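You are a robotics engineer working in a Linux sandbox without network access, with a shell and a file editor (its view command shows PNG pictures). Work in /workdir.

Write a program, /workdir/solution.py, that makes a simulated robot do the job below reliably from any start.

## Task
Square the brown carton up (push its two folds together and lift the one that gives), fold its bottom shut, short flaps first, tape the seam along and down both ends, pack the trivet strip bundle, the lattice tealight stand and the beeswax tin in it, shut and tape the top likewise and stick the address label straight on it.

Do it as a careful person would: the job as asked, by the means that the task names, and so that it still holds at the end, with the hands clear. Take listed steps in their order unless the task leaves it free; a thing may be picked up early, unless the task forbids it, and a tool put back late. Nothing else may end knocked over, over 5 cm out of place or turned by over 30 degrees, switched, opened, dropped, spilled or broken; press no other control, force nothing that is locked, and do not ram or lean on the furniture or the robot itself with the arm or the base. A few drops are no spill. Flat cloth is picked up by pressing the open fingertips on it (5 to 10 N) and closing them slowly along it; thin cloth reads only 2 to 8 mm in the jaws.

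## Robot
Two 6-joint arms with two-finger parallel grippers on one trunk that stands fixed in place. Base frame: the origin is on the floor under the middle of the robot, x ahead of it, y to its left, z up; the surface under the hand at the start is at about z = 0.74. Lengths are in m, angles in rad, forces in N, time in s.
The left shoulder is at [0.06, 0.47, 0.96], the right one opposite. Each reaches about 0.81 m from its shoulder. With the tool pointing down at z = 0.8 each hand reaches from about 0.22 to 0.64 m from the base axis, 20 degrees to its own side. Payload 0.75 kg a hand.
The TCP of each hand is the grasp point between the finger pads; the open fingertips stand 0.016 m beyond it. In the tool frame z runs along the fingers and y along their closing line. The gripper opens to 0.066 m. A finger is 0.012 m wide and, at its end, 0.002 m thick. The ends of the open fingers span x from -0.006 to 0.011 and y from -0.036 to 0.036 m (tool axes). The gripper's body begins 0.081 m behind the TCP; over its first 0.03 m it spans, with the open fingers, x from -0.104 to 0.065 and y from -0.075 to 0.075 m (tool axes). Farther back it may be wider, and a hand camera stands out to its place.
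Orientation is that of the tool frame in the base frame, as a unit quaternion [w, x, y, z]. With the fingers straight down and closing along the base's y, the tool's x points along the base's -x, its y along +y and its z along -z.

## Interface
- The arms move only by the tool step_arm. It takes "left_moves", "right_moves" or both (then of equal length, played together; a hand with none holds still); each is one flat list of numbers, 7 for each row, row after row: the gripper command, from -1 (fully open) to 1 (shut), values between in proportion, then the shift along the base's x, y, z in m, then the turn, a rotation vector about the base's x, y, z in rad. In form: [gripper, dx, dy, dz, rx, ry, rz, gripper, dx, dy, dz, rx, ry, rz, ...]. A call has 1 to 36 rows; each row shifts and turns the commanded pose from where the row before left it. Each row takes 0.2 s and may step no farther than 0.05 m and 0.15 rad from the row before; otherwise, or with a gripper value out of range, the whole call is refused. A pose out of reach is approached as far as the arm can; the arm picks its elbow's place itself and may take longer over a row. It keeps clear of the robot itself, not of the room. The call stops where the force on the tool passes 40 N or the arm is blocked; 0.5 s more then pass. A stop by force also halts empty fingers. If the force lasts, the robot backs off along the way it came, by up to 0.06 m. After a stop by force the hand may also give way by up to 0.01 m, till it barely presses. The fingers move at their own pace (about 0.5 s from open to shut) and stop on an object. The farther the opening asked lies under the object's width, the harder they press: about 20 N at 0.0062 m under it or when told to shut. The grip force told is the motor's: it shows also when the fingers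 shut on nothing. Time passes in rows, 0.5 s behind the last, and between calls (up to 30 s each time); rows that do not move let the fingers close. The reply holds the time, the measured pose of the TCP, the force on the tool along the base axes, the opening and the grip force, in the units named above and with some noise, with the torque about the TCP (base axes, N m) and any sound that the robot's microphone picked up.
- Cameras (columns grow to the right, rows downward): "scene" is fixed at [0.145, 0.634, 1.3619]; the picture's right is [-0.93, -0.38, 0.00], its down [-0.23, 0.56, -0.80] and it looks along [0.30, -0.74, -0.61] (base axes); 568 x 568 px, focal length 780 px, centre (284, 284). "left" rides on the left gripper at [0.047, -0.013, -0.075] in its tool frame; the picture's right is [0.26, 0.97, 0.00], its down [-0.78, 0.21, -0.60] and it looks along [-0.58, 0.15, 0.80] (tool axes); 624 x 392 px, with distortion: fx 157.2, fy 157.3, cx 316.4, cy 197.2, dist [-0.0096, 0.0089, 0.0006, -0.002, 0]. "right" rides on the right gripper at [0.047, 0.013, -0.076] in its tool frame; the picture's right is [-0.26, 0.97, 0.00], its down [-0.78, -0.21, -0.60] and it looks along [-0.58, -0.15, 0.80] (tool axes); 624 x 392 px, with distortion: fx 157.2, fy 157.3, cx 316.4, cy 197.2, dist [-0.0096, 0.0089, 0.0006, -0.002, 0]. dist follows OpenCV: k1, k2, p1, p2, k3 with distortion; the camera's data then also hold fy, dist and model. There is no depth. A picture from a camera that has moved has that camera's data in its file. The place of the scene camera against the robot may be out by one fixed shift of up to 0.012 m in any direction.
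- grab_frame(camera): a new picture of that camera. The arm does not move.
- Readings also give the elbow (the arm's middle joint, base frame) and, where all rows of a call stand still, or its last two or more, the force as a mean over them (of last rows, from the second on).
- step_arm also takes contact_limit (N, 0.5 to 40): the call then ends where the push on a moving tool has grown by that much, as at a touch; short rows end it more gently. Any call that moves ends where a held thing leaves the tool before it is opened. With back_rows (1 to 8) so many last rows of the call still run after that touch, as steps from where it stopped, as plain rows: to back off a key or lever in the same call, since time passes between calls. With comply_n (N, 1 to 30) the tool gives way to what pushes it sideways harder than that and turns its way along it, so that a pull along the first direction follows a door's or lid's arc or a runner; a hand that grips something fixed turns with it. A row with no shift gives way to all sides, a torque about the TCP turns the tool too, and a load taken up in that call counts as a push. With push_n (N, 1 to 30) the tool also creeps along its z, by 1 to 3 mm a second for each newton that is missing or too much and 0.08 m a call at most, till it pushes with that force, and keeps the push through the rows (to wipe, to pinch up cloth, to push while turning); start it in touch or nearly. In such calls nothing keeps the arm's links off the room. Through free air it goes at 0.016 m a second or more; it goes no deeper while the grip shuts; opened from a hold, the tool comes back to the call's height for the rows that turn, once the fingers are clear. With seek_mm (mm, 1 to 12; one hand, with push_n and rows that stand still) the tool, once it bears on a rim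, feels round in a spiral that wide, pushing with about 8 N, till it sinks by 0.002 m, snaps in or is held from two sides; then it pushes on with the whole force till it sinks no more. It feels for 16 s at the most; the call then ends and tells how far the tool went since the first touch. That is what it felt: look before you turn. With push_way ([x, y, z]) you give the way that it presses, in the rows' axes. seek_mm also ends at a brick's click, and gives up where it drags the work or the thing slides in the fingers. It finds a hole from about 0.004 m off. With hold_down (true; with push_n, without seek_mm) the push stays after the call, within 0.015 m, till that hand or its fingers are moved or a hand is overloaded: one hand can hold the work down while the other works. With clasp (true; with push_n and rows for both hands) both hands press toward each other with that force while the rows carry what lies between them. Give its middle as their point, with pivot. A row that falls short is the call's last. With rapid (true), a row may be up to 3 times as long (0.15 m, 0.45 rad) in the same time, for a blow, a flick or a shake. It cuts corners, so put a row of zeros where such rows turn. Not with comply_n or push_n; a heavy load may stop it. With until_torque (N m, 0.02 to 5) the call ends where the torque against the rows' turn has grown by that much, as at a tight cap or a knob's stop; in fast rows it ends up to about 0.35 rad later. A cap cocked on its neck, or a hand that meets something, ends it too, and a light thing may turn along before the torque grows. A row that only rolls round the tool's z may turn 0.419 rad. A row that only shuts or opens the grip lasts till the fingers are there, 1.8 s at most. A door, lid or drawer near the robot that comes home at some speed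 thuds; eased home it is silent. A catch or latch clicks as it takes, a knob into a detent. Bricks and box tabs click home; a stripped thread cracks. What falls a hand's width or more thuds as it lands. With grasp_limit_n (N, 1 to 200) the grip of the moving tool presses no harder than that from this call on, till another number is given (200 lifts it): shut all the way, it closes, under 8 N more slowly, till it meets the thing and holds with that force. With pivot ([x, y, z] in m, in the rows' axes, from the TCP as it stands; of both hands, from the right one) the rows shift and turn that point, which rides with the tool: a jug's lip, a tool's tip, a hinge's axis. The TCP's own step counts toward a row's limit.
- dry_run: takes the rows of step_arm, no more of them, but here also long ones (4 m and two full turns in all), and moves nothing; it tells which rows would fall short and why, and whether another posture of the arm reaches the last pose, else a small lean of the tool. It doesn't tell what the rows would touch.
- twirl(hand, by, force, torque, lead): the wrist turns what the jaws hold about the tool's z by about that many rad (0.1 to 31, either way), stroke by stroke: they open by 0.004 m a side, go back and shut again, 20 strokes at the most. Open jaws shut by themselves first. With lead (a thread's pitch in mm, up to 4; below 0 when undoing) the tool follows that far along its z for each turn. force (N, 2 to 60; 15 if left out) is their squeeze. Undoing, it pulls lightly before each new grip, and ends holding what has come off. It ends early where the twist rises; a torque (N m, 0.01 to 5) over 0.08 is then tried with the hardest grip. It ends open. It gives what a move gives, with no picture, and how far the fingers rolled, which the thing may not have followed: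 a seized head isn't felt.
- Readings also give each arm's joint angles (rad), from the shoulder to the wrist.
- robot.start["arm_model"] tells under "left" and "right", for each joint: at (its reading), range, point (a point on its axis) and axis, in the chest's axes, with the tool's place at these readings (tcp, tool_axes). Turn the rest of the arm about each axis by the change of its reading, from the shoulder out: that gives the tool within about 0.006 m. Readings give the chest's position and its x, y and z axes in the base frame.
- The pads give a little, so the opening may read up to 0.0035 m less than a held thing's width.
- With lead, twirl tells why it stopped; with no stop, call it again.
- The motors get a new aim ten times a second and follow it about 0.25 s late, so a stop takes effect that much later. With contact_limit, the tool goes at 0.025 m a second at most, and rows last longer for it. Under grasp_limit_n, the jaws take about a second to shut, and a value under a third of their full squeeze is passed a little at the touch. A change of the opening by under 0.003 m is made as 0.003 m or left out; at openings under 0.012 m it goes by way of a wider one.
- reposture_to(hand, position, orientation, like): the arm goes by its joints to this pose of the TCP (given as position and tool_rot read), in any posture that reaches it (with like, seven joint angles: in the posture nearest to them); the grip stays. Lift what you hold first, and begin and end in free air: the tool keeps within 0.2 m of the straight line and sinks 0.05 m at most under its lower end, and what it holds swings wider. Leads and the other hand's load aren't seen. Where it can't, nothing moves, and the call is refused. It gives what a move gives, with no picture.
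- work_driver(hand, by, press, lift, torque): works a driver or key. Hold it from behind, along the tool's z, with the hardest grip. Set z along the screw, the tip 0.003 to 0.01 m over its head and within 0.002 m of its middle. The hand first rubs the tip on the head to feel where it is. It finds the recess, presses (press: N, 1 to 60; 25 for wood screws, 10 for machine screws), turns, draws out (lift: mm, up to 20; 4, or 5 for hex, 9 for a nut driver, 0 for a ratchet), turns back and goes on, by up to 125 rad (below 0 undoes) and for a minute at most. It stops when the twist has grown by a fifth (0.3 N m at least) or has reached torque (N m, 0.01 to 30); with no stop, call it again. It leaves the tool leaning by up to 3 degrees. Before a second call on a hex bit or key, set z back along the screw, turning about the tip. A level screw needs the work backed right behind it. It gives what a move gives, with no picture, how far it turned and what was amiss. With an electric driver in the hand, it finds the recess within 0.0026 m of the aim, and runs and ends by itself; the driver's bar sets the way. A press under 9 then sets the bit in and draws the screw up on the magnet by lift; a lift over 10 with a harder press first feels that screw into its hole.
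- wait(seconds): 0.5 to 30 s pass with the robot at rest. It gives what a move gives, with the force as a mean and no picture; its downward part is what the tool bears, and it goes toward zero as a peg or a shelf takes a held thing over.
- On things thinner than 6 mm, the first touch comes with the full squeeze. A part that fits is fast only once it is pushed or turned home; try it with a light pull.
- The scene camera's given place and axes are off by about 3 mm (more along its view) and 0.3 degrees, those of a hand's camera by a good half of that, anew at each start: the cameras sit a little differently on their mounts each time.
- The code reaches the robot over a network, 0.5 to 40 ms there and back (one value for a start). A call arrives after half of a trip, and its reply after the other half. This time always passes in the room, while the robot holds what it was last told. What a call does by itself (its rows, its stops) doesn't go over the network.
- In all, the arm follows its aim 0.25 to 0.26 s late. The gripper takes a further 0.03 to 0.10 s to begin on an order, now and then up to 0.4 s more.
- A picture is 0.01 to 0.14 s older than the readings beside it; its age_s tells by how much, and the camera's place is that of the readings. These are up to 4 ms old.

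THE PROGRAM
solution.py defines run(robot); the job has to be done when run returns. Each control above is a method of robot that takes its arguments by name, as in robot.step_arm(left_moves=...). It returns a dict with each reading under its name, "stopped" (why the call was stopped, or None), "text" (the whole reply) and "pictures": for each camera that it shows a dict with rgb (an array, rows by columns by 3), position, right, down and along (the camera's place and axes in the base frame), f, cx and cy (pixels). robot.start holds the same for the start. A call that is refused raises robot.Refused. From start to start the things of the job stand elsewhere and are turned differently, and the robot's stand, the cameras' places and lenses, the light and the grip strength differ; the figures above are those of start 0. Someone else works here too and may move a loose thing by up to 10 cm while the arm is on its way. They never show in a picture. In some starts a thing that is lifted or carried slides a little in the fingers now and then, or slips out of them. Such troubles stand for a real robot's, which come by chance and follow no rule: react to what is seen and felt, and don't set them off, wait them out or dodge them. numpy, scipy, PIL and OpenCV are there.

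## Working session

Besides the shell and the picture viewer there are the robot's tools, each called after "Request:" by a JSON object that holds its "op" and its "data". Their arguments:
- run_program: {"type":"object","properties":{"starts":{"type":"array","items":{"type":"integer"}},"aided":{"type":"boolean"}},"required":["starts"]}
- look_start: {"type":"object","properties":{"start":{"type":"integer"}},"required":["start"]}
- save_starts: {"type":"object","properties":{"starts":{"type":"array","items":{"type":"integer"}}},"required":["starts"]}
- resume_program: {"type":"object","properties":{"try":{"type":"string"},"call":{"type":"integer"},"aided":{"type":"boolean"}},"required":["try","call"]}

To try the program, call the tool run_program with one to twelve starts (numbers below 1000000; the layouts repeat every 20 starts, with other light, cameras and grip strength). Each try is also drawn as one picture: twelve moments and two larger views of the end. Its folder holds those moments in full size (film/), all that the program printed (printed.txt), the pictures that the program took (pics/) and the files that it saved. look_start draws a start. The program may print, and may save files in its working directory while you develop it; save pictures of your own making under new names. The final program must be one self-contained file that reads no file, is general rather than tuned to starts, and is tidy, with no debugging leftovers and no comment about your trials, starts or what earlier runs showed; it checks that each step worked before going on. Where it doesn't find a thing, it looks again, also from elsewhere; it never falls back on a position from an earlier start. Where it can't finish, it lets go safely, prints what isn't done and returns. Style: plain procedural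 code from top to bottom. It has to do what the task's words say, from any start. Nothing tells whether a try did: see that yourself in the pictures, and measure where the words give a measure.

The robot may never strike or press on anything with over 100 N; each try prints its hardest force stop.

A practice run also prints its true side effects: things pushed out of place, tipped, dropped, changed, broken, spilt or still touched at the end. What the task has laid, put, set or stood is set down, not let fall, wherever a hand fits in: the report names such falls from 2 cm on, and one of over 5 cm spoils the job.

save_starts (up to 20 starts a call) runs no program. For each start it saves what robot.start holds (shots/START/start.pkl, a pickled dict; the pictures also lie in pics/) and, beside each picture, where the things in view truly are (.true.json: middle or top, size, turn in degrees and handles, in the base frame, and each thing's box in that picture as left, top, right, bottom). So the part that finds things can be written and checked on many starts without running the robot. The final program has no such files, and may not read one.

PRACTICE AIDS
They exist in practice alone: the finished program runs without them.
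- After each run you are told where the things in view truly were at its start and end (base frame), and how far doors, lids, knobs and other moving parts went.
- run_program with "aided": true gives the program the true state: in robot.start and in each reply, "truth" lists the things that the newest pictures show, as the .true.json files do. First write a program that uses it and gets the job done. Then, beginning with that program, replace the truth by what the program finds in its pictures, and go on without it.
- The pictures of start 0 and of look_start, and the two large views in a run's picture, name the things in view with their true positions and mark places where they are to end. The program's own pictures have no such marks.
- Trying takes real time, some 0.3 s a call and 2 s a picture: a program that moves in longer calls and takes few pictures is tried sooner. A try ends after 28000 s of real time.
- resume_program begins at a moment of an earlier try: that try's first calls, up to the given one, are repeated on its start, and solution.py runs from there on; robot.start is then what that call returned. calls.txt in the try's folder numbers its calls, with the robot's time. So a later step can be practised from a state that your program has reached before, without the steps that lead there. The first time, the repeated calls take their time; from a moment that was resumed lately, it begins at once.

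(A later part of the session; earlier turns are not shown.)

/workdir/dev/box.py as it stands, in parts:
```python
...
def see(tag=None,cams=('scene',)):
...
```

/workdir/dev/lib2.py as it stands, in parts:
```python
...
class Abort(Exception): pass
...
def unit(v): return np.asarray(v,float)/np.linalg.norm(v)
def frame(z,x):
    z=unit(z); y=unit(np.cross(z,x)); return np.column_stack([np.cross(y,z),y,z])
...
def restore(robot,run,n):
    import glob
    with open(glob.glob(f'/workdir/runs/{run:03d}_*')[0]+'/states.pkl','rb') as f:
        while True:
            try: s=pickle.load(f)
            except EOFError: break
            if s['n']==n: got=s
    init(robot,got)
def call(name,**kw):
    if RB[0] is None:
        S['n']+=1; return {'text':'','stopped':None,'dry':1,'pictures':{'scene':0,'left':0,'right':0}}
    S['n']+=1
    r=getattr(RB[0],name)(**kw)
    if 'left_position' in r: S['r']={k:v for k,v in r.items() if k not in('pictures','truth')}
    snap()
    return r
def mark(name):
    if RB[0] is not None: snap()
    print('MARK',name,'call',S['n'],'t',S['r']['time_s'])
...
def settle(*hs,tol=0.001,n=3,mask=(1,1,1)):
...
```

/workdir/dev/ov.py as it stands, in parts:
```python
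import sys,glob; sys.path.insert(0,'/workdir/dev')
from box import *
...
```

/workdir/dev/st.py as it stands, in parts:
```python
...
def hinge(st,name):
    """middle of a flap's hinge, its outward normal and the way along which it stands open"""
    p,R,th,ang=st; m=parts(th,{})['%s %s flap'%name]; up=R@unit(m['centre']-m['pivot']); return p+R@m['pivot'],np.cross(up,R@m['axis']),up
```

```bash
cd /workdir && dev/p
```

```text
/workdir/runs/038_start2
before n=136 t=98 [ 0.354 -0.113  0.861] yaw -86 Z [-0.  0. -1.] th 87 fb=-1 ft=1 lb=101 rb=101 
120 n=138 t=98 [ 0.354 -0.113  0.861] yaw -86 Z [ 0.  0. -1.] th 87 fb=-1 ft=2 lb=112 rb=110 
    l [ 0.352 -0.04   0.911] e [ 3. -3.  5.] [-1. -0. -0.] F [  8. -11.   4.] gap 0.0 q [-1.   0.7  1.  -0.2  1.2  2.8]
    r [ 0.361 -0.184  0.91 ] e [0. 5. 3.] [ 1. -0.  0.] F [2. 4. 6.] gap 0.0 q [0.7 0.2 1.9 0.3 0.9 2.9]
130 n=140 t=99 [ 0.353 -0.113  0.861] yaw -87 Z [-0.  0. -1.] th 87 fb=-1 ft=2 lb=124 rb=119 
    l [ 0.349 -0.037  0.905] e [ 1. -4.  4.] [-1. -0. -0.] F [  7. -13.   4.] gap 0.0 q [-1.   0.7  1.  -0.2  1.2  2.8]
    r [ 0.36  -0.186  0.904] e [-1.  7.  3.] [1. 0. 0.] F [0. 4. 6.] gap 0.0 q [0.7 0.2 1.9 0.3 0.9 2.9]
140 n=142 t=100 [ 0.352 -0.114  0.861] yaw -86 Z [ 0.  0. -1.] th 87 fb=-1 ft=3 lb=135 rb=131 
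    l [ 0.348 -0.034  0.9  ] e [-1. -6.  4.] [-1.  0. -0.] F [  8. -13.   4.] gap 0.0 q [-1.   0.7  1.1 -0.2  1.1  2.8]
    r [ 0.359 -0.191  0.897] e [-1.  7.  1.] [ 1. -0.  0.] F [1. 6. 4.] gap 0.0 q [0.6 0.2 1.9 0.3 0.9 2.9]
150 n=144 t=101 [ 0.351 -0.113  0.861] yaw -86 Z [-0. -0. -1.] th 87 fb=-1 ft=3 lb=134 rb=133 
    l [ 0.346 -0.033  0.9  ] e [ -3. -11.   8.] [-2. -0. -1.] F [  8. -18.   3.] gap 0.0 q [-1.   0.7  1.1 -0.2  1.1  2.8]
    r [ 0.358 -0.192  0.896] e [-2. 12.  4.] [ 1. -0.  1.] F [ 5. 11.  5.] gap 0.0 q [0.6 0.2 1.9 0.3 0.9 2.9]
MARK over call 144 t 100.8
relL n=148 t=104 [ 0.354 -0.13   0.872] yaw -87 Z [-0.    0.11 -0.99] th 87 fb=-1 ft=1 lb=75 rb=130 
waited n=150 t=125 [ 0.353 -0.135  0.875] yaw -87 Z [-0.    0.14 -0.99] th 87 fb=-1 ft=1 lb=73 rb=130 
relR n=154 t=128 [ 0.353 -0.143  0.861] yaw -86 Z [-0. -0. -1.] th 87 fb=-1 lb=71 rb=95 
up n=156 t=130 [ 0.354 -0.143  0.861] yaw -86 Z [ 0. -0. -1.] th 87 fb=-1 lb=71 rb=95 
MARK short call 156 t 129.6
```

```bash
cd /workdir
cat > solution.py <<'E'
import sys; sys.path.insert(0,'/workdir/dev')
from st import *
@guard
def run(robot):
    restore(robot,38,156)
    st=see('before'); p,R,th,_=st; u=R[:,0]
    def pose(h,a,r=0.05,back=0,up=0):
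        c,out,_=hinge(st,('front' if h=='left' else 'back','bottom')); a=np.radians(a); s=1 if h=='left' else -1
        z=unit(-Z+0.7*s*u-0.45*out); T=frame(z,Z)
        n=np.cos(a)*out+np.sin(a)*Z
        return tip(c+r*(-np.sin(a)*out+np.cos(a)*Z)+(back+0.004)*n+up*Z,T),T,1
    for h in HANDS: rep(h,*pose(h,0,back=0.03,up=0.05)[:2],like=(*S[h]['q'][:3],0,1,0)); sh(h)
    go(*[pose(h,0,back=0.025) for h in HANDS]); sh()
    for a in (0,10,25,40,55,70,85,95,105):
        go(*[pose(h,a) for h in HANDS],step=0.008,free=False); see(a)
        if a>80: sh()
    mark('down')
    call('wait',seconds=25); see('waited')
    go(*[pose(h,70,up=0.03) for h in HANDS],step=0.01,free=False); see('rel')
    go(*[pose(h,60,up=0.08) for h in HANDS]); see('up')
    mark('long')
E
dev/dry | grep -v "yaw -8"
```

```text
    l [ 0.242 -0.138  1.024] q [-1.4  0.6  1.   0.3  1.   2.6]
    r [ 0.465 -0.148  1.024] q [0.4 0.6 0.9 0.7 1.7 1.4]
    l [ 0.247 -0.137  0.974] q [-1.4  0.6  1.1  0.4  0.8  2.6]
    r [ 0.46  -0.149  0.974] q [0.4 0.6 1.1 0.7 1.6 1.3]
    l [ 0.325 -0.133  0.933] q [-1.2  0.7  1.1  0.3  0.7  2.7]
    r [ 0.382 -0.153  0.933] q [0.5 0.4 1.6 0.7 1.3 1.2]
    l [ 0.326 -0.133  0.924] q [-1.2  0.7  1.1  0.3  0.7  2.7]
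    r [ 0.381 -0.153  0.924] q [0.5 0.4 1.6 0.7 1.3 1.2]
    l [ 0.325 -0.133  0.915] q [-1.2  0.7  1.1  0.3  0.7  2.7]
    r [ 0.382 -0.153  0.915] q [0.5 0.4 1.6 0.7 1.3 1.2]
MARK down call 168 t 129.6
MARK long call 171 t 129.6
```

Request:
{"op": "resume_program", "data": {"try": "038_start2", "call": 156, "aided": true}}

```text
start 2: the program ran to its end; ended at 171 s after 28 calls; force stops 0; side effects: order carton back bottom is still touched; order carton front bottom is still touched; picture: runs/039_start2/film.png
truly, at the start (base frame, m): brown carton middle [0.371, -0.112, 0.742], turned -94.0 degrees; trivet strip bundle middle [0.488, 0.189, 0.749], turned 120.0 degrees; brown carton inside top [0.326, -0.11, 0.813], turned -94.0 degrees; lattice tealight stand middle [0.52, 0.034, 0.76], turned -112.0 degrees; beeswax tin middle [0.327, 0.083, 0.75], turned 36.0 degrees; address label middle [0.62, 0.187, 0.815], turned -103.0 degrees; brown carton left bottom flap middle [0.291, -0.072, 0.748], turned to 0.0 degrees (shut 90.0, open 0.0); brown carton front bottom flap middle [0.285, -0.107, 0.742], turned to 0.0 degrees (shut 90.0, open 0.0); brown carton left wall middle [0.373, -0.077, 0.748], turned to 2.0 degrees (shut 90.0, open 0.0); brown carton back bottom flap middle [0.276, -0.247, 0.751], turned to 0.0 degrees (shut 90.0, open 0.0); brown carton back wall middle [0.362, -0.252, 0.751], turned to 178.0 degrees (shut 90.0, open 0.0); brown carton left top flap middle [0.455, -0.082, 0.748], turned to 0.0 degrees (shut 90.0, open 0.0); brown carton front top flap middle [0.457, -0.118, 0.742], turned to 0.0 degrees (shut 90.0, open 0.0); label feeder middle [0.645, 0.181, 0.777], turned -103.0 degrees; brown carton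 back top flap middle [0.448, -0.257, 0.751], turned to 0.0 degrees (shut 90.0, open 0.0); leaflet middle [0.694, -0.167, 0.873], turned -91.0 degrees
truly, at the end (base frame, m): brown carton middle [0.272, -0.158, 0.938], turned -89.0 degrees; trivet strip bundle middle [0.488, 0.189, 0.749], turned 120.0 degrees; lattice tealight stand middle [0.522, 0.038, 0.76], turned -114.0 degrees; beeswax tin middle [0.327, 0.083, 0.75], turned 36.0 degrees; address label middle [0.62, 0.187, 0.815], turned -103.0 degrees; brown carton back bottom flap middle [0.398, -0.157, 1.035], turned to 14.7 degrees (shut 90.0, open 0.0); brown carton front bottom flap middle [0.275, -0.159, 1.024], turned to 17.9 degrees (shut 90.0, open 0.0); brown carton back wall middle [0.415, -0.156, 0.951], turned to 90.1 degrees (shut 90.0, open 0.0); brown carton left bottom flap middle [0.337, -0.086, 0.999], turned to 80.0 degrees (shut 90.0, open 0.0); brown carton right bottom flap middle [0.34, -0.229, 0.996], turned to 80.1 degrees (shut 90.0, open 0.0); brown carton left wall middle [0.342, -0.05, 0.947], turned to 89.9 degrees (shut 90.0, open 0.0); brown carton right wall middle [0.345, -0.263, 0.943], turned to 89.9 degrees (shut 90.0, open 0.0); brown carton front top flap middle [0.28, -0.156, 0.852], turned to 0.5 degrees (shut 90.0, open 0.0); brown carton back top flap middle [0.423, -0.154, 0.865], turned to -1.5 degrees (shut 90.0, open 0.0); brown carton left top flap middle [0.349, -0.049, 0.865], turned to 1.3 degrees (shut 90.0, open 0.0); brown carton right top flap middle [0.352, -0.262, 0.861], turned to -0.0 degrees (shut 90.0, open 0.0)
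truly, parts that move: brown carton left bottom flap turns from 90 (shut) to 0 (open) degrees: 0 at the start, 0 to 135.1 on the way, 80 at the end; brown carton front bottom flap turns from 90 (shut) to 0 (open) degrees: 0 at the start, -1.5 to 17.9 on the way, 17.9 at the end; brown carton left wall turns from 90 (shut) to 0 (open) degrees: 2 at the start, 2 to 90.3 on the way, 89.9 at the end; brown carton back bottom flap turns from 90 (shut) to 0 (open) degrees: 0 at the start, -1.4 to 17.5 on the way, 14.7 at the end; brown carton back wall turns from 90 (shut) to 0 (open) degrees: 178 at the start, 89.7 to 178 on the way, 90.1 at the end; brown carton left top flap turns from 90 (shut) to 0 (open) degrees: 0 at the start, 0 to 1.3 on the way, 1.3 at the end; brown carton front top flap turns from 90 (shut) to 0 (open) degrees: 0 at the start, 0 to 4.3 on the way, 0.5 at the end; brown carton back top flap turns from 90 (shut) to 0 (open) degrees: 0 at the start, -2.2 to 0.9 on the way, -1.5 at the end
```

```bash
cd /workdir && dev/p
```

```text
/workdir/runs/039_start2
before n=157 t=130 [ 0.353 -0.143  0.861] yaw -86 Z [-0. -0. -1.] th 87 fb=-1 lb=71 rb=95 
    l [ 0.242 -0.139  0.998] e [  0.  -1. -27.] [ 3.  1. -0.] F [  3. -16.   1.] gap 0.0 q [-1.4  0.6  1.   0.3  1.   2.6]
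    r [ 0.462 -0.148  1.013] e [ -3.   0. -11.] [-1.  1. -0.] F [-11.  -4.  -3.] gap 0.0 q [0.4 0.7 0.9 0.7 1.7 1.4]
    l [ 0.244 -0.137  0.961] e [ -3.   0. -13.] [1. 0. 0.] F [  2. -10.   2.] gap 0.0 q [-1.4  0.6  1.1  0.4  0.8  2.6]
    r [ 0.46  -0.148  0.968] e [-0.  0. -6.] [-0.  0.  0.] F [12.  4.  1.] gap 0.0 q [0.4 0.6 1.1 0.7 1.6 1.3]
0 n=162 t=135 [ 0.352 -0.145  0.865] yaw -84 Z [-0.04 -0.   -1.  ] th 88 bb=1 fb=1 lb=71 rb=76 
10 n=164 t=136 [ 0.352 -0.147  0.865] yaw -85 Z [-0.04 -0.   -1.  ] th 89 bb=5 fb=5 lb=71 rb=76 
25 n=166 t=137 [ 0.35  -0.15   0.863] yaw -85 Z [-0.02 -0.   -1.  ] th 90 bb=9 fb=9 lb=71 rb=76 
40 n=168 t=138 [ 0.346 -0.153  0.861] yaw -84 Z [-0.  0. -1.] th 90 bb=8 fb=10 lb=72 rb=76 
55 n=170 t=139 [ 0.344 -0.157  0.861] yaw -82 Z [-0.  0. -1.] th 90 bb=8 fb=11 lb=72 rb=76 
70 n=172 t=140 [ 0.343 -0.158  0.861] yaw -82 Z [-0.  0. -1.] th 90 bb=8 fb=11 lb=72 rb=76 
85 n=174 t=141 [ 0.344 -0.158  0.861] yaw -82 Z [-0.  0. -1.] th 90 bb=9 fb=11 lb=72 rb=76 
    l [ 0.262 -0.162  0.958] e [-64. -30.  26.] [-3.  0. -6.] F [-15.   2.  17.] gap 0.0 q [-1.3  0.7  1.   0.2  0.7  2.7]
    r [ 0.414 -0.159  0.967] e [32. -6. 34.] [ 5. -3. -5.] F [22.  0. 31.] gap 0.0 q [0.4 0.4 1.5 0.8 1.3 1.2]
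95 n=176 t=142 [ 0.344 -0.158  0.861] yaw -82 Z [-0.  0. -1.] th 90 bb=9 fb=11 lb=73 rb=77 
    l [ 0.26  -0.164  0.955] e [-65. -32.  31.] [-4. -0. -6.] F [-16.   2.  18.] gap 0.0 q [-1.3  0.7  1.1  0.2  0.7  2.7]
    r [ 0.416 -0.158  0.958] e [35. -5. 35.] [ 5. -4. -6.] F [22.  3. 28.] gap 0.0 q [0.4 0.4 1.5 0.8 1.3 1.2]
105 n=178 t=143 [ 0.342 -0.159  0.861] yaw -82 Z [-0.  0. -1.] th 90 bb=9 fb=11 ft=3 lb=73 rb=77 
    l [ 0.257 -0.167  0.95 ] e [-68. -34.  35.] [-4. -1. -7.] F [-15.  -0.  20.] gap 0.0 q [-1.3  0.7  1.1  0.3  0.6  2.7]
    r [ 0.417 -0.158  0.949] e [35. -5. 34.] [ 4. -3. -6.] F [22.  3. 28.] gap 0.0 q [0.4 0.4 1.5 0.8 1.3 1.2]
MARK down call 178 t 143.0
waited n=180 t=168 [ 0.34  -0.159  0.861] yaw -82 Z [ 0.  0. -1.] th 90 bb=17 bt=-2 fb=16 ft=4 lb=80 rb=80 
rel n=182 t=170 [ 0.343 -0.157  0.892] yaw -89 Z [ 0.08  0.01 -1.  ] th 90 bb=16 bt=-1 fb=17 lb=79 rb=80 
up n=184 t=171 [ 0.343 -0.157  0.945] yaw -89 Z [ 0.09  0.02 -1.  ] th 90 bb=14 bt=-1 fb=17 lb=80 rb=80 
MARK long call 184 t 171.4
```

```bash
cd /workdir
cat > solution.py <<'E'
import sys; sys.path.insert(0,'/workdir/dev')
from st import *
@guard
def run(robot):
    restore(robot,38,142)
    st=see('before'); p,R,th,_=st
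    def pose(h,a,r=0.04,lean=15,up=0):
        c,out,_=hinge(st,(h,'bottom')); a=np.radians(a)
        T=frame(-Z*np.cos(np.radians(lean))-out*np.sin(np.radians(lean)),-out-1.2*R[:,1])
        return tip(c+r*(-np.sin(a)*out+np.cos(a)*Z)+up*Z,T),T,1
    def release():
        for a in (110,80,50): go(*[pose(h,a,up=0.01) for h in HANDS],step=0.01,free=False)
        see('rel')
    def press():
        for a in (80,100,120,140): go(*[pose(h,a,up=0.003) for h in HANDS],step=0.01,free=False)
        see('down')
    release()
    for i in range(2): press(); release()
    for k in (1,3):
        press()
        for i in range(k): call('wait',seconds=30)
        sh(); release()
    go(*[pose(h,40,up=0.08) for h in HANDS]); see('up')
    mark('short')
E
dev/dry | grep -v "yaw -8"
```

```text
    l [ 0.347 -0.028  0.896] q [-1.   0.7  1.1 -0.2  1.1  2.8]
    r [ 0.359 -0.198  0.896] q [0.6 0.2 1.9 0.3 0.9 2.9]
    l [ 0.347 -0.028  0.896] q [-1.   0.7  1.1 -0.2  1.1  2.8]
    r [ 0.359 -0.198  0.896] q [0.6 0.2 1.9 0.3 0.9 2.9]
MARK short call 178 t 100.1
```

Request:
{"op": "resume_program", "data": {"try": "038_start2", "call": 142, "aided": true}}

```text
start 2: the program ran to its end; ended at 256 s after 47 calls; force stops 0; side effects: none; picture: runs/040_start2/film.png
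truly, at the start (base frame, m): brown carton middle [0.371, -0.112, 0.742], turned -94.0 degrees; trivet strip bundle middle [0.488, 0.189, 0.749], turned 120.0 degrees; brown carton inside top [0.326, -0.11, 0.813], turned -94.0 degrees; lattice tealight stand middle [0.52, 0.034, 0.76], turned -112.0 degrees; beeswax tin middle [0.327, 0.083, 0.75], turned 36.0 degrees; address label middle [0.62, 0.187, 0.815], turned -103.0 degrees; brown carton left bottom flap middle [0.291, -0.072, 0.748], turned to 0.0 degrees (shut 90.0, open 0.0); brown carton front bottom flap middle [0.285, -0.107, 0.742], turned to 0.0 degrees (shut 90.0, open 0.0); brown carton left wall middle [0.373, -0.077, 0.748], turned to 2.0 degrees (shut 90.0, open 0.0); brown carton back bottom flap middle [0.276, -0.247, 0.751], turned to 0.0 degrees (shut 90.0, open 0.0); brown carton back wall middle [0.362, -0.252, 0.751], turned to 178.0 degrees (shut 90.0, open 0.0); brown carton left top flap middle [0.455, -0.082, 0.748], turned to 0.0 degrees (shut 90.0, open 0.0); brown carton front top flap middle [0.457, -0.118, 0.742], turned to 0.0 degrees (shut 90.0, open 0.0); label feeder middle [0.645, 0.181, 0.777], turned -103.0 degrees; brown carton back top flap middle [0.448, -0.257, 0.751], turned to 0.0 degrees (shut 90.0, open 0.0); leaflet middle [0.694, -0.167, 0.873], turned -91.0 degrees
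truly, at the end (base frame, m): brown carton middle [0.28, -0.115, 0.861], turned -87.0 degrees; trivet strip bundle middle [0.488, 0.189, 0.749], turned 120.0 degrees; brown carton inside top [0.352, -0.111, 0.906], turned -87.0 degrees; lattice tealight stand middle [0.522, 0.038, 0.76], turned -114.0 degrees; beeswax tin middle [0.327, 0.083, 0.75], turned 36.0 degrees; address label middle [0.62, 0.187, 0.815], turned -103.0 degrees; brown carton right bottom flap middle [0.357, -0.186, 0.914], turned to 81.0 degrees (shut 90.0, open 0.0); brown carton left bottom flap middle [0.347, -0.043, 0.913], turned to 82.3 degrees (shut 90.0, open 0.0); brown carton back bottom flap middle [0.425, -0.114, 0.948], turned to -1.4 degrees (shut 90.0, open 0.0); brown carton front bottom flap middle [0.279, -0.115, 0.948], turned to -1.4 degrees (shut 90.0, open 0.0); brown carton left wall middle [0.346, -0.008, 0.861], turned to 87.2 degrees (shut 90.0, open 0.0); brown carton right wall middle [0.358, -0.221, 0.861], turned to 87.2 degrees (shut 90.0, open 0.0); brown carton back wall middle [0.424, -0.114, 0.861], turned to 92.8 degrees (shut 90.0, open 0.0); brown carton left top flap middle [0.346, -0.009, 0.779], turned to 1.2 degrees (shut 90.0, open 0.0); brown carton right top flap middle [0.357, -0.221, 0.779], turned to 0.0 degrees (shut 90.0, open 0.0); brown carton back top flap middle [0.424, -0.114, 0.775], turned to 0.3 degrees (shut 90.0, open 0.0)
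truly, parts that move: brown carton left bottom flap turns from 90 (shut) to 0 (open) degrees: 0 at the start, 0 to 136.2 on the way, 82.3 at the end; brown carton front bottom flap turns from 90 (shut) to 0 (open) degrees: 0 at the start, -1.5 to 0 on the way, -1.4 at the end; brown carton left wall turns from 90 (shut) to 0 (open) degrees: 2 at the start, 2 to 87.3 on the way, 87.2 at the end; brown carton back bottom flap turns from 90 (shut) to 0 (open) degrees: 0 at the start, -1.4 to 0 on the way, -1.4 at the end; brown carton back wall turns from 90 (shut) to 0 (open) degrees: 178 at the start, 92.7 to 178 on the way, 92.8 at the end; brown carton left top flap turns from 90 (shut) to 0 (open) degrees: 0 at the start, 0 to 1.3 on the way, 1.2 at the end; brown carton front top flap turns from 90 (shut) to 0 (open) degrees: 0 at the start, 0 to 3 on the way, 1.4 at the end; brown carton back top flap turns from 90 (shut) to 0 (open) degrees: 0 at the start, -1 to 0.7 on the way, 0.3 at the end
```

```bash
cd /workdir && dev/p
```

```text
/workdir/runs/040_start2
before n=143 t=100 [ 0.352 -0.114  0.861] yaw -86 Z [ 0.  0. -1.] th 87 fb=-1 ft=3 lb=135 rb=131 
rel n=147 t=104 [ 0.353 -0.113  0.861] yaw -87 Z [ 0. -0. -1.] th 87 fb=-1 ft=1 lb=69 rb=67 
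down n=152 t=107 [ 0.352 -0.114  0.861] yaw -87 Z [-0.  0. -1.] th 87 fb=-1 ft=2 lb=135 rb=130 
rel n=156 t=111 [ 0.352 -0.114  0.861] yaw -87 Z [-0.  0. -1.] th 87 fb=-1 ft=1 lb=72 rb=69 
down n=161 t=115 [ 0.352 -0.114  0.861] yaw -87 Z [-0.  0. -1.] th 87 fb=-1 ft=1 lb=135 rb=133 
rel n=165 t=118 [ 0.353 -0.113  0.861] yaw -87 Z [ 0.  0. -1.] th 87 fb=-1 lb=74 rb=72 
down n=170 t=122 [ 0.352 -0.114  0.861] yaw -87 Z [-0.  0. -1.] th 87 fb=-1 ft=1 lb=135 rb=132 
    l [ 0.342 -0.034  0.9  ] e [-4. -5.  4.] [-1.  0. -0.] F [ 1. -5.  1.] gap 0.0 q [-1.   0.7  1.1 -0.2  1.1  2.8]
    r [ 0.358 -0.194  0.897] e [-1.  5.  1.] [1. 0. 0.] F [-0.  3.  7.] gap 0.0 q [0.6 0.2 1.9 0.3 0.9 2.9]
rel n=175 t=156 [ 0.353 -0.114  0.861] yaw -87 Z [-0.  0. -1.] th 87 fb=-1 lb=82 rb=81 
down n=180 t=160 [ 0.352 -0.114  0.861] yaw -87 Z [-0. -0. -1.] th 87 fb=-1 ft=1 lb=136 rb=134 
    l [ 0.341 -0.033  0.901] e [-5. -5.  5.] [-1.  0. -1.] F [ 1. -3.  2.] gap 0.0 q [-1.   0.7  1.1 -0.2  1.1  2.8]
    r [ 0.358 -0.194  0.897] e [-1.  5.  1.] [ 1. -0.  0.] F [-1.  4.  5.] gap 0.0 q [0.6 0.2 1.9 0.3 0.9 2.9]
rel n=187 t=255 [ 0.352 -0.115  0.861] yaw -87 Z [-0. -0. -1.] th 87 lb=82 rb=81 
up n=189 t=256 [ 0.352 -0.114  0.861] yaw -87 Z [-0.  0. -1.] th 87 lb=82 rb=81 
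MARK short call 189 t 256.1
```

```bash
cd /workdir
cat > solution.py <<'E'
import sys; sys.path.insert(0,'/workdir/dev')
from st import *
@guard
def run(robot):
    restore(robot,40,189)
    st=see('before'); p,R,th,_=st; u=R[:,0]
    def pose(h,a,r=0.05,back=0,up=0):
        c,out,_=hinge(st,('front' if h=='left' else 'back','bottom')); a=np.radians(a); s=1 if h=='left' else -1
        c=c-u*((c-p)@u)
        z=unit(-Z+0.7*s*-u-0.45*out); z=unit(-Z+0.7*s*u-0.45*out); T=frame(z,Z)
        n=np.cos(a)*out+np.sin(a)*Z
        return tip(c+r*(-np.sin(a)*out+np.cos(a)*Z)+(back+0.006)*n+up*Z,T),T,1
    go(*[(S[h]['p']+0.03*Z,) for h in HANDS])
    for h in HANDS: rep(h,*pose(h,0,back=0.03,up=0.07)[:2],like=(*S[h]['q'][:3],0,1,0))
    go(*[pose(h,0,back=0.025) for h in HANDS]); settle(*HANDS); sh()
    for a in (0,10,20,30,40,55,70,85,95,105):
        go(*[pose(h,a) for h in HANDS],step=0.008,free=False); an=see(a)[3]
        if a>80 or a==30: sh()
        if a>30 and an.get('front bottom flap',90)<a-30: sh(); raise Abort('jam')
    mark('down')
    call('wait',seconds=25); see('waited')
    go(*[pose(h,70,up=0.03) for h in HANDS],step=0.01,free=False); see('rel')
    go(*[pose(h,60,up=0.08) for h in HANDS]); see('up')
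    mark('long')
E
dev/dry | grep -v "yaw -8"
```

```text
Traceback (most recent call last):
  File "<string>", line 3, in <module>
    import solution; solution.run(None)
                     ~~~~~~~~~~~~^^^^^^
  File "/workdir/dev/lib2.py", line 165, in run
    try: f(robot)
         ~^^^^^^^
  File "/workdir/solution.py", line 13, in run
    go(*[(S[h]['p']+0.03*Z,) for h in HANDS])
    ~~^^^^^^^^^^^^^^^^^^^^^^^^^^^^^^^^^^^^^^^
  File "/workdir/dev/lib2.py", line 135, in go
    return play({h:[(*blend((S[h]['p'],S[h]['R']),e,t),e[2],S[h]['F']+t*(e[3]-S[h]['F'])) for t in ts] for h,e in d.items()},**kw)
  File "/workdir/dev/lib2.py", line 116, in play
    if q is None: raise ValueError(f'{h} out of reach {p} {R[:,2]}')
                  ^^^^^^^^^^^^^^^^^^^^^^^^^^^^^^^^^^^^^^^^^^^^^^^^^^
ValueError: left out of reach [ 0.346  -0.0288  1.0645] [ 0.0026 -0.2588 -0.9659]
```

Request:
{"op": "resume_program", "data": {"try": "040_start2", "call": 189, "aided": true}}

```text
start 2: the program crashed; ended at 256 s after 1 calls; force stops 0; side effects: none; picture: runs/041_start2/film.png
truly, at the start (base frame, m): brown carton middle [0.371, -0.112, 0.742], turned -94.0 degrees; trivet strip bundle middle [0.488, 0.189, 0.749], turned 120.0 degrees; brown carton inside top [0.326, -0.11, 0.813], turned -94.0 degrees; lattice tealight stand middle [0.52, 0.034, 0.76], turned -112.0 degrees; beeswax tin middle [0.327, 0.083, 0.75], turned 36.0 degrees; address label middle [0.62, 0.187, 0.815], turned -103.0 degrees; brown carton left bottom flap middle [0.291, -0.072, 0.748], turned to 0.0 degrees (shut 90.0, open 0.0); brown carton front bottom flap middle [0.285, -0.107, 0.742], turned to 0.0 degrees (shut 90.0, open 0.0); brown carton left wall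 middle [0.373, -0.077, 0.748], turned to 2.0 degrees (shut 90.0, open 0.0); brown carton back bottom flap middle [0.276, -0.247, 0.751], turned to 0.0 degrees (shut 90.0, open 0.0); brown carton back wall middle [0.362, -0.252, 0.751], turned to 178.0 degrees (shut 90.0, open 0.0); brown carton left top flap middle [0.455, -0.082, 0.748], turned to 0.0 degrees (shut 90.0, open 0.0); brown carton front top flap middle [0.457, -0.118, 0.742], turned to 0.0 degrees (shut 90.0, open 0.0); label feeder middle [0.645, 0.181, 0.777], turned -103.0 degrees; brown carton back top flap middle [0.448, -0.257, 0.751], turned to 0.0 degrees (shut 90.0, open 0.0); leaflet middle [0.694, -0.167, 0.873], turned -91.0 degrees
truly, at the end (base frame, m): brown carton middle [0.28, -0.115, 0.861], turned -87.0 degrees; trivet strip bundle middle [0.488, 0.189, 0.749], turned 120.0 degrees; brown carton inside top [0.352, -0.111, 0.906], turned -87.0 degrees; lattice tealight stand middle [0.522, 0.038, 0.76], turned -114.0 degrees; beeswax tin middle [0.327, 0.083, 0.75], turned 36.0 degrees; address label middle [0.62, 0.187, 0.815], turned -103.0 degrees; brown carton right bottom flap middle [0.357, -0.186, 0.914], turned to 81.0 degrees (shut 90.0, open 0.0); brown carton left bottom flap middle [0.347, -0.043, 0.913], turned to 82.3 degrees (shut 90.0, open 0.0); brown carton back bottom flap middle [0.425, -0.114, 0.948], turned to -1.4 degrees (shut 90.0, open 0.0); brown carton front bottom flap middle [0.279, -0.115, 0.948], turned to -1.4 degrees (shut 90.0, open 0.0); brown carton left wall middle [0.346, -0.008, 0.861], turned to 87.2 degrees (shut 90.0, open 0.0); brown carton right wall middle [0.358, -0.221, 0.861], turned to 87.2 degrees (shut 90.0, open 0.0); brown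 carton back wall middle [0.424, -0.114, 0.861], turned to 92.8 degrees (shut 90.0, open 0.0); brown carton left top flap middle [0.346, -0.009, 0.779], turned to 1.2 degrees (shut 90.0, open 0.0); brown carton right top flap middle [0.357, -0.221, 0.779], turned to 0.0 degrees (shut 90.0, open 0.0); brown carton back top flap middle [0.424, -0.114, 0.775], turned to 0.3 degrees (shut 90.0, open 0.0)
truly, parts that move: brown carton left bottom flap turns from 90 (shut) to 0 (open) degrees: 0 at the start, 0 to 136.2 on the way, 82.3 at the end; brown carton front bottom flap turns from 90 (shut) to 0 (open) degrees: 0 at the start, -1.5 to 0 on the way, -1.4 at the end; brown carton left wall turns from 90 (shut) to 0 (open) degrees: 2 at the start, 2 to 87.3 on the way, 87.2 at the end; brown carton back bottom flap turns from 90 (shut) to 0 (open) degrees: 0 at the start, -1.4 to 0 on the way, -1.4 at the end; brown carton back wall turns from 90 (shut) to 0 (open) degrees: 178 at the start, 92.7 to 178 on the way, 92.8 at the end; brown carton left top flap turns from 90 (shut) to 0 (open) degrees: 0 at the start, 0 to 1.3 on the way, 1.2 at the end; brown carton front top flap turns from 90 (shut) to 0 (open) degrees: 0 at the start, 0 to 2.1 on the way, 1.4 at the end; brown carton back top flap turns from 90 (shut) to 0 (open) degrees: 0 at the start, -1 to 0.7 on the way, 0.3 at the end
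before n=190 t=256 [ 0.352 -0.114  0.861] yaw -87 Z [-0.  0. -1.] th 87 lb=82 rb=81 
Traceback (most recent call last):
  File "/workdir/dev/lib2.py", line 165, in run
    try: f(robot)
         ~^^^^^^^
  File "solution.py", line 13, in run
    go(*[(S[h]['p']+0.03*Z,) for h in HANDS])
    ~~^^^^^^^^^^^^^^^^^^^^^^^^^^^^^^^^^^^^^^^
  File "/workdir/dev/lib2.py", line 135, in go
    return play({h:[(*blend((S[h]['p'],S[h]['R']),e,t),e[2],S[h]['F']+t*(e[3]-S[h]['F'])) for t in ts] for h,e in d.items()},**kw)
  File "/workdir/dev/lib2.py", line 116, in play
    if q is None: raise ValueError(f'{h} out of reach {p} {R[:,2]}')
                  ^^^^^^^^^^^^^^^^^^^^^^^^^^^^^^^^^^^^^^^^^^^^^^^^^^
ValueError: left out of reach [ 0.346  -0.0288  1.0645] [ 0.0026 -0.2588 -0.9659]
```

```bash
cd /workdir && dev/p
```

```text
/workdir/runs/041_start2
before n=190 t=256 [ 0.352 -0.114  0.861] yaw -87 Z [-0.  0. -1.] th 87 lb=82 rb=81 
Traceback (most recent call last):
  File "/workdir/dev/lib2.py", line 165, in run
    try: f(robot)
         ~^^^^^^^
  File "solution.py", line 13, in run
    go(*[(S[h]['p']+0.03*Z,) for h in HANDS])
    ~~^^^^^^^^^^^^^^^^^^^^^^^^^^^^^^^^^^^^^^^
  File "/workdir/dev/lib2.py", line 135, in go
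    return play({h:[(*blend((S[h]['p'],S[h]['R']),e,t),e[2],S[h]['F']+t*(e[3]-S[h]['F'])) for t in ts] for h,e in d.items()},**kw)
  File "/workdir/dev/lib2.py", line 116, in play
    if q is None: raise ValueError(f'{h} out of reach {p} {R[:,2]}')
                  ^^^^^^^^^^^^^^^^^^^^^^^^^^^^^^^^^^^^^^^^^^^^^^^^^^
ValueError: left out of reach [ 0.346  -0.0288  1.0645] [ 0.0026 -0.2588 -0.9659]
```

```bash
cd /workdir && sed -i "/0.03\*Z,) for h in HANDS/d" solution.py && sed -i "s/raise ValueError(f'{h} out of reach/raise Abort(f'{h} out of reach/" dev/lib2.py && dev/dry | grep -v "yaw -8"
```

```text
    l [ 0.243 -0.112  0.974] q [-1.3  0.5  1.3  0.4  0.7  2.5]
    r [ 0.46  -0.117  0.974] q [0.5 0.7 1.  0.7 1.6 1.4]
    l [ 0.294 -0.109  0.971] q [-1.2  0.5  1.2  0.3  0.7  2.7]
    r [ 0.41 -0.12  0.97] q [0.5 0.5 1.3 0.7 1.5 1.3]
    l [ 0.302 -0.109  0.966] q [-1.2  0.6  1.2  0.3  0.7  2.7]
    r [ 0.402 -0.12   0.966] q [0.5 0.5 1.3 0.7 1.4 1.3]
ABORT jam [165, 18]
```

Request:
{"op": "resume_program", "data": {"try": "040_start2", "call": 189, "aided": true}}

```text
start 2: the program ran to its end; ended at 268 s after 19 calls; force stops 0; side effects: order carton back bottom is still touched; order carton front bottom is still touched; picture: runs/042_start2/film.png
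truly, at the start (base frame, m): brown carton middle [0.371, -0.112, 0.742], turned -94.0 degrees; trivet strip bundle middle [0.488, 0.189, 0.749], turned 120.0 degrees; brown carton inside top [0.326, -0.11, 0.813], turned -94.0 degrees; lattice tealight stand middle [0.52, 0.034, 0.76], turned -112.0 degrees; beeswax tin middle [0.327, 0.083, 0.75], turned 36.0 degrees; address label middle [0.62, 0.187, 0.815], turned -103.0 degrees; brown carton left bottom flap middle [0.291, -0.072, 0.748], turned to 0.0 degrees (shut 90.0, open 0.0); brown carton front bottom flap middle [0.285, -0.107, 0.742], turned to 0.0 degrees (shut 90.0, open 0.0); brown carton left wall middle [0.373, -0.077, 0.748], turned to 2.0 degrees (shut 90.0, open 0.0); brown carton back bottom flap middle [0.276, -0.247, 0.751], turned to 0.0 degrees (shut 90.0, open 0.0); brown carton back wall middle [0.362, -0.252, 0.751], turned to 178.0 degrees (shut 90.0, open 0.0); brown carton left top flap middle [0.455, -0.082, 0.748], turned to 0.0 degrees (shut 90.0, open 0.0); brown carton front top flap middle [0.457, -0.118, 0.742], turned to 0.0 degrees (shut 90.0, open 0.0); label feeder middle [0.645, 0.181, 0.777], turned -103.0 degrees; brown carton back top flap middle [0.448, -0.257, 0.751], turned to 0.0 degrees (shut 90.0, open 0.0); leaflet middle [0.694, -0.167, 0.873], turned -91.0 degrees
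truly, at the end (base frame, m): brown carton middle [0.284, -0.125, 0.861], turned -88.0 degrees; trivet strip bundle middle [0.488, 0.189, 0.749], turned 120.0 degrees; brown carton inside top [0.356, -0.123, 0.906], turned -88.0 degrees; lattice tealight stand middle [0.522, 0.038, 0.76], turned -114.0 degrees; beeswax tin middle [0.327, 0.083, 0.75], turned 36.0 degrees; address label middle [0.62, 0.187, 0.815], turned -103.0 degrees; brown carton front bottom flap middle [0.296, -0.125, 0.946], turned to 19.2 degrees (shut 90.0, open 0.0); brown carton back bottom flap middle [0.413, -0.12, 0.945], turned to 23.4 degrees (shut 90.0, open 0.0); brown carton left bottom flap middle [0.353, -0.051, 0.913], turned to 82.4 degrees (shut 90.0, open 0.0); brown carton right bottom flap middle [0.358, -0.194, 0.913], turned to 82.2 degrees (shut 90.0, open 0.0); brown carton back wall middle [0.428, -0.12, 0.861], turned to 90.0 degrees (shut 90.0, open 0.0); brown carton left wall middle [0.352, -0.016, 0.861], turned to 90.0 degrees (shut 90.0, open 0.0); brown carton right wall middle [0.36, -0.229, 0.861], turned to 90.0 degrees (shut 90.0, open 0.0); brown carton front top flap middle [0.285, -0.125, 0.775], turned to 1.2 degrees (shut 90.0, open 0.0); brown carton back top flap middle [0.427, -0.12, 0.775], turned to 0.4 degrees (shut 90.0, open 0.0); brown carton left top flap middle [0.352, -0.017, 0.779], turned to 1.2 degrees (shut 90.0, open 0.0)
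truly, parts that move: brown carton left bottom flap turns from 90 (shut) to 0 (open) degrees: 0 at the start, 0 to 82.4 on the way, 82.4 at the end; brown carton front bottom flap turns from 90 (shut) to 0 (open) degrees: 0 at the start, -1.4 to 19.2 on the way, 19.2 at the end; brown carton left wall turns from 90 (shut) to 0 (open) degrees: 2 at the start, 2 to 90 on the way, 90 at the end; brown carton back bottom flap turns from 90 (shut) to 0 (open) degrees: 0 at the start, -1.4 to 23.4 on the way, 23.4 at the end; brown carton back wall turns from 90 (shut) to 0 (open) degrees: 178 at the start, 90 to 178 on the way, 90 at the end; brown carton left top flap turns from 90 (shut) to 0 (open) degrees: 0 at the start, 0 to 1.2 on the way, 1.2 at the end; brown carton front top flap turns from 90 (shut) to 0 (open) degrees: 0 at the start, 0 to 1.4 on the way, 1.2 at the end; brown carton back top flap turns from 90 (shut) to 0 (open) degrees: 0 at the start, 0 to 0.4 on the way, 0.4 at the end
```

```bash
cd /workdir && dev/p
```

```text
/workdir/runs/042_start2
before n=190 t=256 [ 0.352 -0.114  0.861] yaw -87 Z [-0.  0. -1.] th 87 lb=82 rb=81 
    l [ 0.243 -0.111  0.972] e [-0.  0. -2.] [0. 1. 1.] F [ 2. -9. -1.] gap 0.0 q [-1.3  0.5  1.3  0.4  0.7  2.5]
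    r [ 0.46  -0.117  0.974] e [-1. -0.  0.] [-0. -0.  0.] F [ 4.  2. -2.] gap 0.0 q [0.5 0.7 1.  0.7 1.6 1.4]
0 n=198 t=264 [ 0.357 -0.115  0.861] yaw -87 Z [-0.  0. -1.] th 87 lb=82 rb=81 
10 n=200 t=265 [ 0.356 -0.117  0.862] yaw -87 Z [ 0.  0. -1.] th 88 bb=4 fb=4 lb=82 rb=81 
20 n=202 t=266 [ 0.355 -0.119  0.862] yaw -87 Z [ 0.  0. -1.] th 88 bb=7 fb=6 lb=82 rb=81 
30 n=204 t=267 [ 0.355 -0.121  0.862] yaw -88 Z [ 0.  0. -1.] th 89 bb=12 fb=9 lb=82 rb=81 
    l [ 0.273 -0.116  0.972] e [-21.  -7.   2.] [-1.  1. -2.] F [-7.  9.  2.] gap 0.0 q [-1.3  0.5  1.2  0.3  0.7  2.7]
    r [ 0.42  -0.124  0.978] e [10. -3.  8.] [ 1. -1. -1.] F [15.  6.  1.] gap 0.0 q [0.5 0.5 1.3 0.7 1.4 1.4]
40 n=206 t=268 [ 0.356 -0.122  0.861] yaw -88 Z [ 0.  0. -1.] th 90 bb=18 fb=12 lb=82 rb=81 
55 n=208 t=268 [ 0.356 -0.123  0.861] yaw -88 Z [-0.  0. -1.] th 90 bb=23 fb=19 lb=82 rb=82 
    l [ 0.281 -0.122  0.964] e [-31. -14.   7.] [-1.  0. -3.] F [-10.  10.   4.] gap 0.0 q [-1.3  0.6  1.2  0.3  0.7  2.7]
    r [ 0.407 -0.125  0.974] e [15. -4. 16.] [ 2. -2. -2.] F [16.  5.  5.] gap 0.0 q [0.5 0.4 1.4 0.7 1.4 1.3]
ABORT jam [165, 18]
```

```bash
cd /workdir
cat > solution.py <<'E'
import sys; sys.path.insert(0,'/workdir/dev')
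from st import *
@guard
def run(robot):
    restore(robot,40,189)
    st=see('before'); p,R,th,_=st; u=R[:,0]
    def pose(h,a,r=0.05,back=0,up=0):
        c,out,_=hinge(st,('front' if h=='left' else 'back','bottom')); a=np.radians(a); s=1 if h=='left' else -1
        c=c-u*((c-p)@u)
        z=unit(-Z+0.8*s*u+0.1*out); T=frame(z,Z)
        n=np.cos(a)*out+np.sin(a)*Z
        return tip(c+r*(-np.sin(a)*out+np.cos(a)*Z)-(back+0.006)*n+up*Z,T),T,1
    for h in HANDS: rep(h,*pose(h,0,back=0.015,up=0.07)[:2],like=(*S[h]['q'][:3],0,1,0))
    go(*[pose(h,0,back=0.015) for h in HANDS]); settle(*HANDS); sh()
    for a in (0,-10,-20,-30,-45,-60):
        go(*[pose(h,a) for h in HANDS],step=0.008,free=False); an=see(a)[3]; sh()
    for a in (-40,-20,0): go(*[pose(h,a) for h in HANDS],step=0.008,free=False)
    see('rel')
    mark('long')
E
dev/dry | grep -v "yaw -8"
```

```text
    l [ 0.302 -0.107  0.974] q [-1.1  0.6  1.1 -0.5  0.9 -2.4]
    r [ 0.402 -0.122  0.974] q [0.6 0.2 1.7 0.7 0.9 1.9]
    l [ 0.287 -0.108  0.974] q [-1.1  0.6  1.2 -0.4  0.9 -2.4]
    r [ 0.417 -0.121  0.974] q [0.6 0.3 1.7 0.7 0.9 1.9]
    l [ 0.278 -0.108  0.975] q [-1.1  0.6  1.2 -0.4  0.8 -2.4]
    r [ 0.425 -0.121  0.975] q [0.6 0.3 1.6 0.7 0.9 1.9]
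    l [ 0.27  -0.109  0.973] q [-1.1  0.6  1.2 -0.4  0.8 -2.4]
    r [ 0.434 -0.12   0.973] q [0.6 0.3 1.6 0.7 0.9 1.8]
    l [ 0.261 -0.109  0.971] q [-1.1  0.5  1.2 -0.4  0.8 -2.4]
    r [ 0.442 -0.12   0.971] q [0.5 0.3 1.6 0.7 0.9 1.8]
    l [ 0.25  -0.11   0.964] q [-1.2  0.5  1.3 -0.4  0.8 -2.4]
    r [ 0.454 -0.119  0.964] q [0.5 0.4 1.5 0.7 0.9 1.8]
    l [ 0.241 -0.11   0.955] q [-1.2  0.5  1.3 -0.4  0.7 -2.4]
    r [ 0.463 -0.119  0.954] q [0.5 0.4 1.5 0.7 0.9 1.8]
MARK long call 201 t 256.1
```

Request:
{"op": "resume_program", "data": {"try": "040_start2", "call": 189, "aided": true}}

```text
start 2: the program ran to its end; ended at 274 s after 23 calls; force stops 0; side effects: none; picture: runs/043_start2/film.png
truly, at the start (base frame, m): brown carton middle [0.371, -0.112, 0.742], turned -94.0 degrees; trivet strip bundle middle [0.488, 0.189, 0.749], turned 120.0 degrees; brown carton inside top [0.326, -0.11, 0.813], turned -94.0 degrees; lattice tealight stand middle [0.52, 0.034, 0.76], turned -112.0 degrees; beeswax tin middle [0.327, 0.083, 0.75], turned 36.0 degrees; address label middle [0.62, 0.187, 0.815], turned -103.0 degrees; brown carton left bottom flap middle [0.291, -0.072, 0.748], turned to 0.0 degrees (shut 90.0, open 0.0); brown carton front bottom flap middle [0.285, -0.107, 0.742], turned to 0.0 degrees (shut 90.0, open 0.0); brown carton left wall middle [0.373, -0.077, 0.748], turned to 2.0 degrees (shut 90.0, open 0.0); brown carton back bottom flap middle [0.276, -0.247, 0.751], turned to 0.0 degrees (shut 90.0, open 0.0); brown carton back wall middle [0.362, -0.252, 0.751], turned to 178.0 degrees (shut 90.0, open 0.0); brown carton left top flap middle [0.455, -0.082, 0.748], turned to 0.0 degrees (shut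 90.0, open 0.0); brown carton front top flap middle [0.457, -0.118, 0.742], turned to 0.0 degrees (shut 90.0, open 0.0); label feeder middle [0.645, 0.181, 0.777], turned -103.0 degrees; brown carton back top flap middle [0.448, -0.257, 0.751], turned to 0.0 degrees (shut 90.0, open 0.0); leaflet middle [0.694, -0.167, 0.873], turned -91.0 degrees
truly, at the end (base frame, m): brown carton middle [0.286, -0.129, 0.861], turned -80.0 degrees; trivet strip bundle middle [0.488, 0.189, 0.749], turned 120.0 degrees; brown carton inside top [0.357, -0.117, 0.906], turned -80.0 degrees; lattice tealight stand middle [0.522, 0.038, 0.76], turned -114.0 degrees; beeswax tin middle [0.327, 0.083, 0.75], turned 36.0 degrees; address label middle [0.62, 0.187, 0.815], turned -103.0 degrees; brown carton back bottom flap middle [0.437, -0.111, 0.947], turned to -13.4 degrees (shut 90.0, open 0.0); brown carton front bottom flap middle [0.281, -0.13, 0.948], turned to -7.3 degrees (shut 90.0, open 0.0); brown carton left bottom flap middle [0.343, -0.05, 0.913], turned to 82.0 degrees (shut 90.0, open 0.0); brown carton right bottom flap middle [0.371, -0.191, 0.914], turned to 80.9 degrees (shut 90.0, open 0.0); brown carton back wall middle [0.429, -0.112, 0.861], turned to 93.2 degrees (shut 90.0, open 0.0); brown carton left wall middle [0.339, -0.015, 0.861], turned to 86.8 degrees (shut 90.0, open 0.0); brown carton right wall middle [0.376, -0.226, 0.861], turned to 86.8 degrees (shut 90.0, open 0.0); brown carton back top flap middle [0.429, -0.112, 0.775], turned to -0.1 degrees (shut 90.0, open 0.0); brown carton front top flap middle [0.287, -0.129, 0.775], turned to 1.3 degrees (shut 90.0, open 0.0); brown carton right top flap middle [0.376, -0.226, 0.779], turned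 to 0.0 degrees (shut 90.0, open 0.0)
truly, parts that move: brown carton left bottom flap turns from 90 (shut) to 0 (open) degrees: 0 at the start, 0 to 82.3 on the way, 82 at the end; brown carton front bottom flap turns from 90 (shut) to 0 (open) degrees: 0 at the start, -21.3 to 0 on the way, -7.3 at the end; brown carton left wall turns from 90 (shut) to 0 (open) degrees: 2 at the start, 2 to 87.2 on the way, 86.8 at the end; brown carton back bottom flap turns from 90 (shut) to 0 (open) degrees: 0 at the start, -33.2 to 0 on the way, -13.4 at the end; brown carton back wall turns from 90 (shut) to 0 (open) degrees: 178 at the start, 92.8 to 178 on the way, 93.2 at the end; brown carton left top flap turns from 90 (shut) to 0 (open) degrees: 0 at the start, 0 to 1.2 on the way, 1.2 at the end; brown carton front top flap turns from 90 (shut) to 0 (open) degrees: 0 at the start, -0.3 to 1.4 on the way, 1.3 at the end; brown carton back top flap turns from 90 (shut) to 0 (open) degrees: 0 at the start, -0.1 to 2 on the way, -0.1 at the end
```

```bash
cd /workdir && dev/p
```

```text
/workdir/runs/043_start2
before n=190 t=256 [ 0.352 -0.114  0.861] yaw -87 Z [-0.  0. -1.] th 87 lb=82 rb=81 
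    l [ 0.303 -0.108  0.977] e [ 1. -0.  3.] [-0.  0.  0.] F [ 4. -6. -2.] gap 0.0 q [-1.1  0.6  1.1 -0.5  0.9 -2.4]
    r [ 0.402 -0.122  0.973] e [ 0. -0. -2.] [-0.  1.  0.] F [ 4.  2. -1.] gap 0.0 q [0.6 0.2 1.7 0.7 0.9 1.9]
0 n=198 t=266 [ 0.358 -0.118  0.861] yaw -84 Z [-0. -0. -1.] th 87 bb=-2 fb=-1 lb=82 rb=81 
    l [ 0.289 -0.108  0.977] e [2. 0. 3.] [-0. -0.  0.] F [  8. -12.   0.] gap 0.0 q [-1.1  0.6  1.1 -0.4  0.9 -2.4]
    r [ 0.416 -0.12   0.972] e [-1.  1. -2.] [-0.  0.  0.] F [-8. -4.  0.] gap 0.0 q [0.6 0.3 1.7 0.7 0.9 1.9]
-10 n=200 t=267 [ 0.36  -0.117  0.861] yaw -82 Z [-0.  0. -1.] th 87 bb=-4 fb=-3 lb=82 rb=81 
    l [ 0.287 -0.106  0.978] e [9. 3. 4.] [-0. -0.  1.] F [  8. -12.   1.] gap 0.0 q [-1.1  0.6  1.2 -0.4  0.8 -2.4]
    r [ 0.421 -0.117  0.973] e [-4.  4. -2.] [-0.  0.  1.] F [-10.  -4.  -1.] gap 0.0 q [0.6 0.3 1.6 0.7 0.9 1.9]
-20 n=202 t=268 [ 0.362 -0.116  0.861] yaw -81 Z [-0.  0. -1.] th 87 bb=-7 fb=-7 lb=82 rb=81 
    l [ 0.283 -0.105  0.978] e [14.  4.  5.] [-0. -1.  1.] F [ 10. -12.  -0.] gap 0.0 q [-1.1  0.6  1.2 -0.4  0.8 -2.4]
    r [ 0.428 -0.114  0.972] e [-6.  6. -1.] [-0.  0.  1.] F [-11.  -4.   0.] gap 0.0 q [0.6 0.3 1.6 0.7 0.9 1.9]
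-30 n=204 t=269 [ 0.362 -0.116  0.861] yaw -81 Z [-0.  0. -1.] th 87 bb=-13 fb=-10 lb=82 rb=81 
    l [ 0.28  -0.105  0.978] e [19.  5.  8.] [-1. -1.  2.] F [  9. -10.   1.] gap 0.0 q [-1.1  0.5  1.2 -0.4  0.8 -2.4]
    r [ 0.436 -0.112  0.971] e [-7.  7.  0.] [-0.  0.  1.] F [-10.  -3.   2.] gap 0.0 q [0.6 0.3 1.6 0.7 0.9 1.8]
-45 n=206 t=270 [ 0.363 -0.115  0.861] yaw -80 Z [-0.  0. -1.] th 86 bb=-21 fb=-16 lb=82 rb=81 
    l [ 0.273 -0.105  0.977] e [23.  5. 13.] [-1. -1.  2.] F [ 11. -10.   3.] gap 0.0 q [-1.1  0.5  1.2 -0.4  0.8 -2.4]
    r [ 0.445 -0.11   0.967] e [-9.  9.  3.] [0. 0. 1.] F [-11.  -4.   5.] gap 0.0 q [0.6 0.4 1.5 0.7 0.9 1.8]
-60 n=208 t=271 [ 0.365 -0.114  0.861] yaw -80 Z [-0.  0. -1.] th 86 bb=-33 bt=2 fb=-21 lb=82 rb=81 
    l [ 0.271 -0.104  0.973] e [30.  6. 18.] [-2. -1.  3.] F [10. -7.  5.] gap 0.0 q [-1.1  0.5  1.3 -0.4  0.7 -2.4]
    r [ 0.454 -0.108  0.96 ] e [-9. 11.  6.] [1. 1. 1.] F [-12.  -5.   5.] gap 0.0 q [0.5 0.4 1.5 0.7 0.9 1.8]
rel n=212 t=274 [ 0.357 -0.121  0.861] yaw -80 Z [ 0. -0. -1.] th 87 bb=-13 fb=-7 lb=82 rb=80 
MARK long call 212 t 274.2
```

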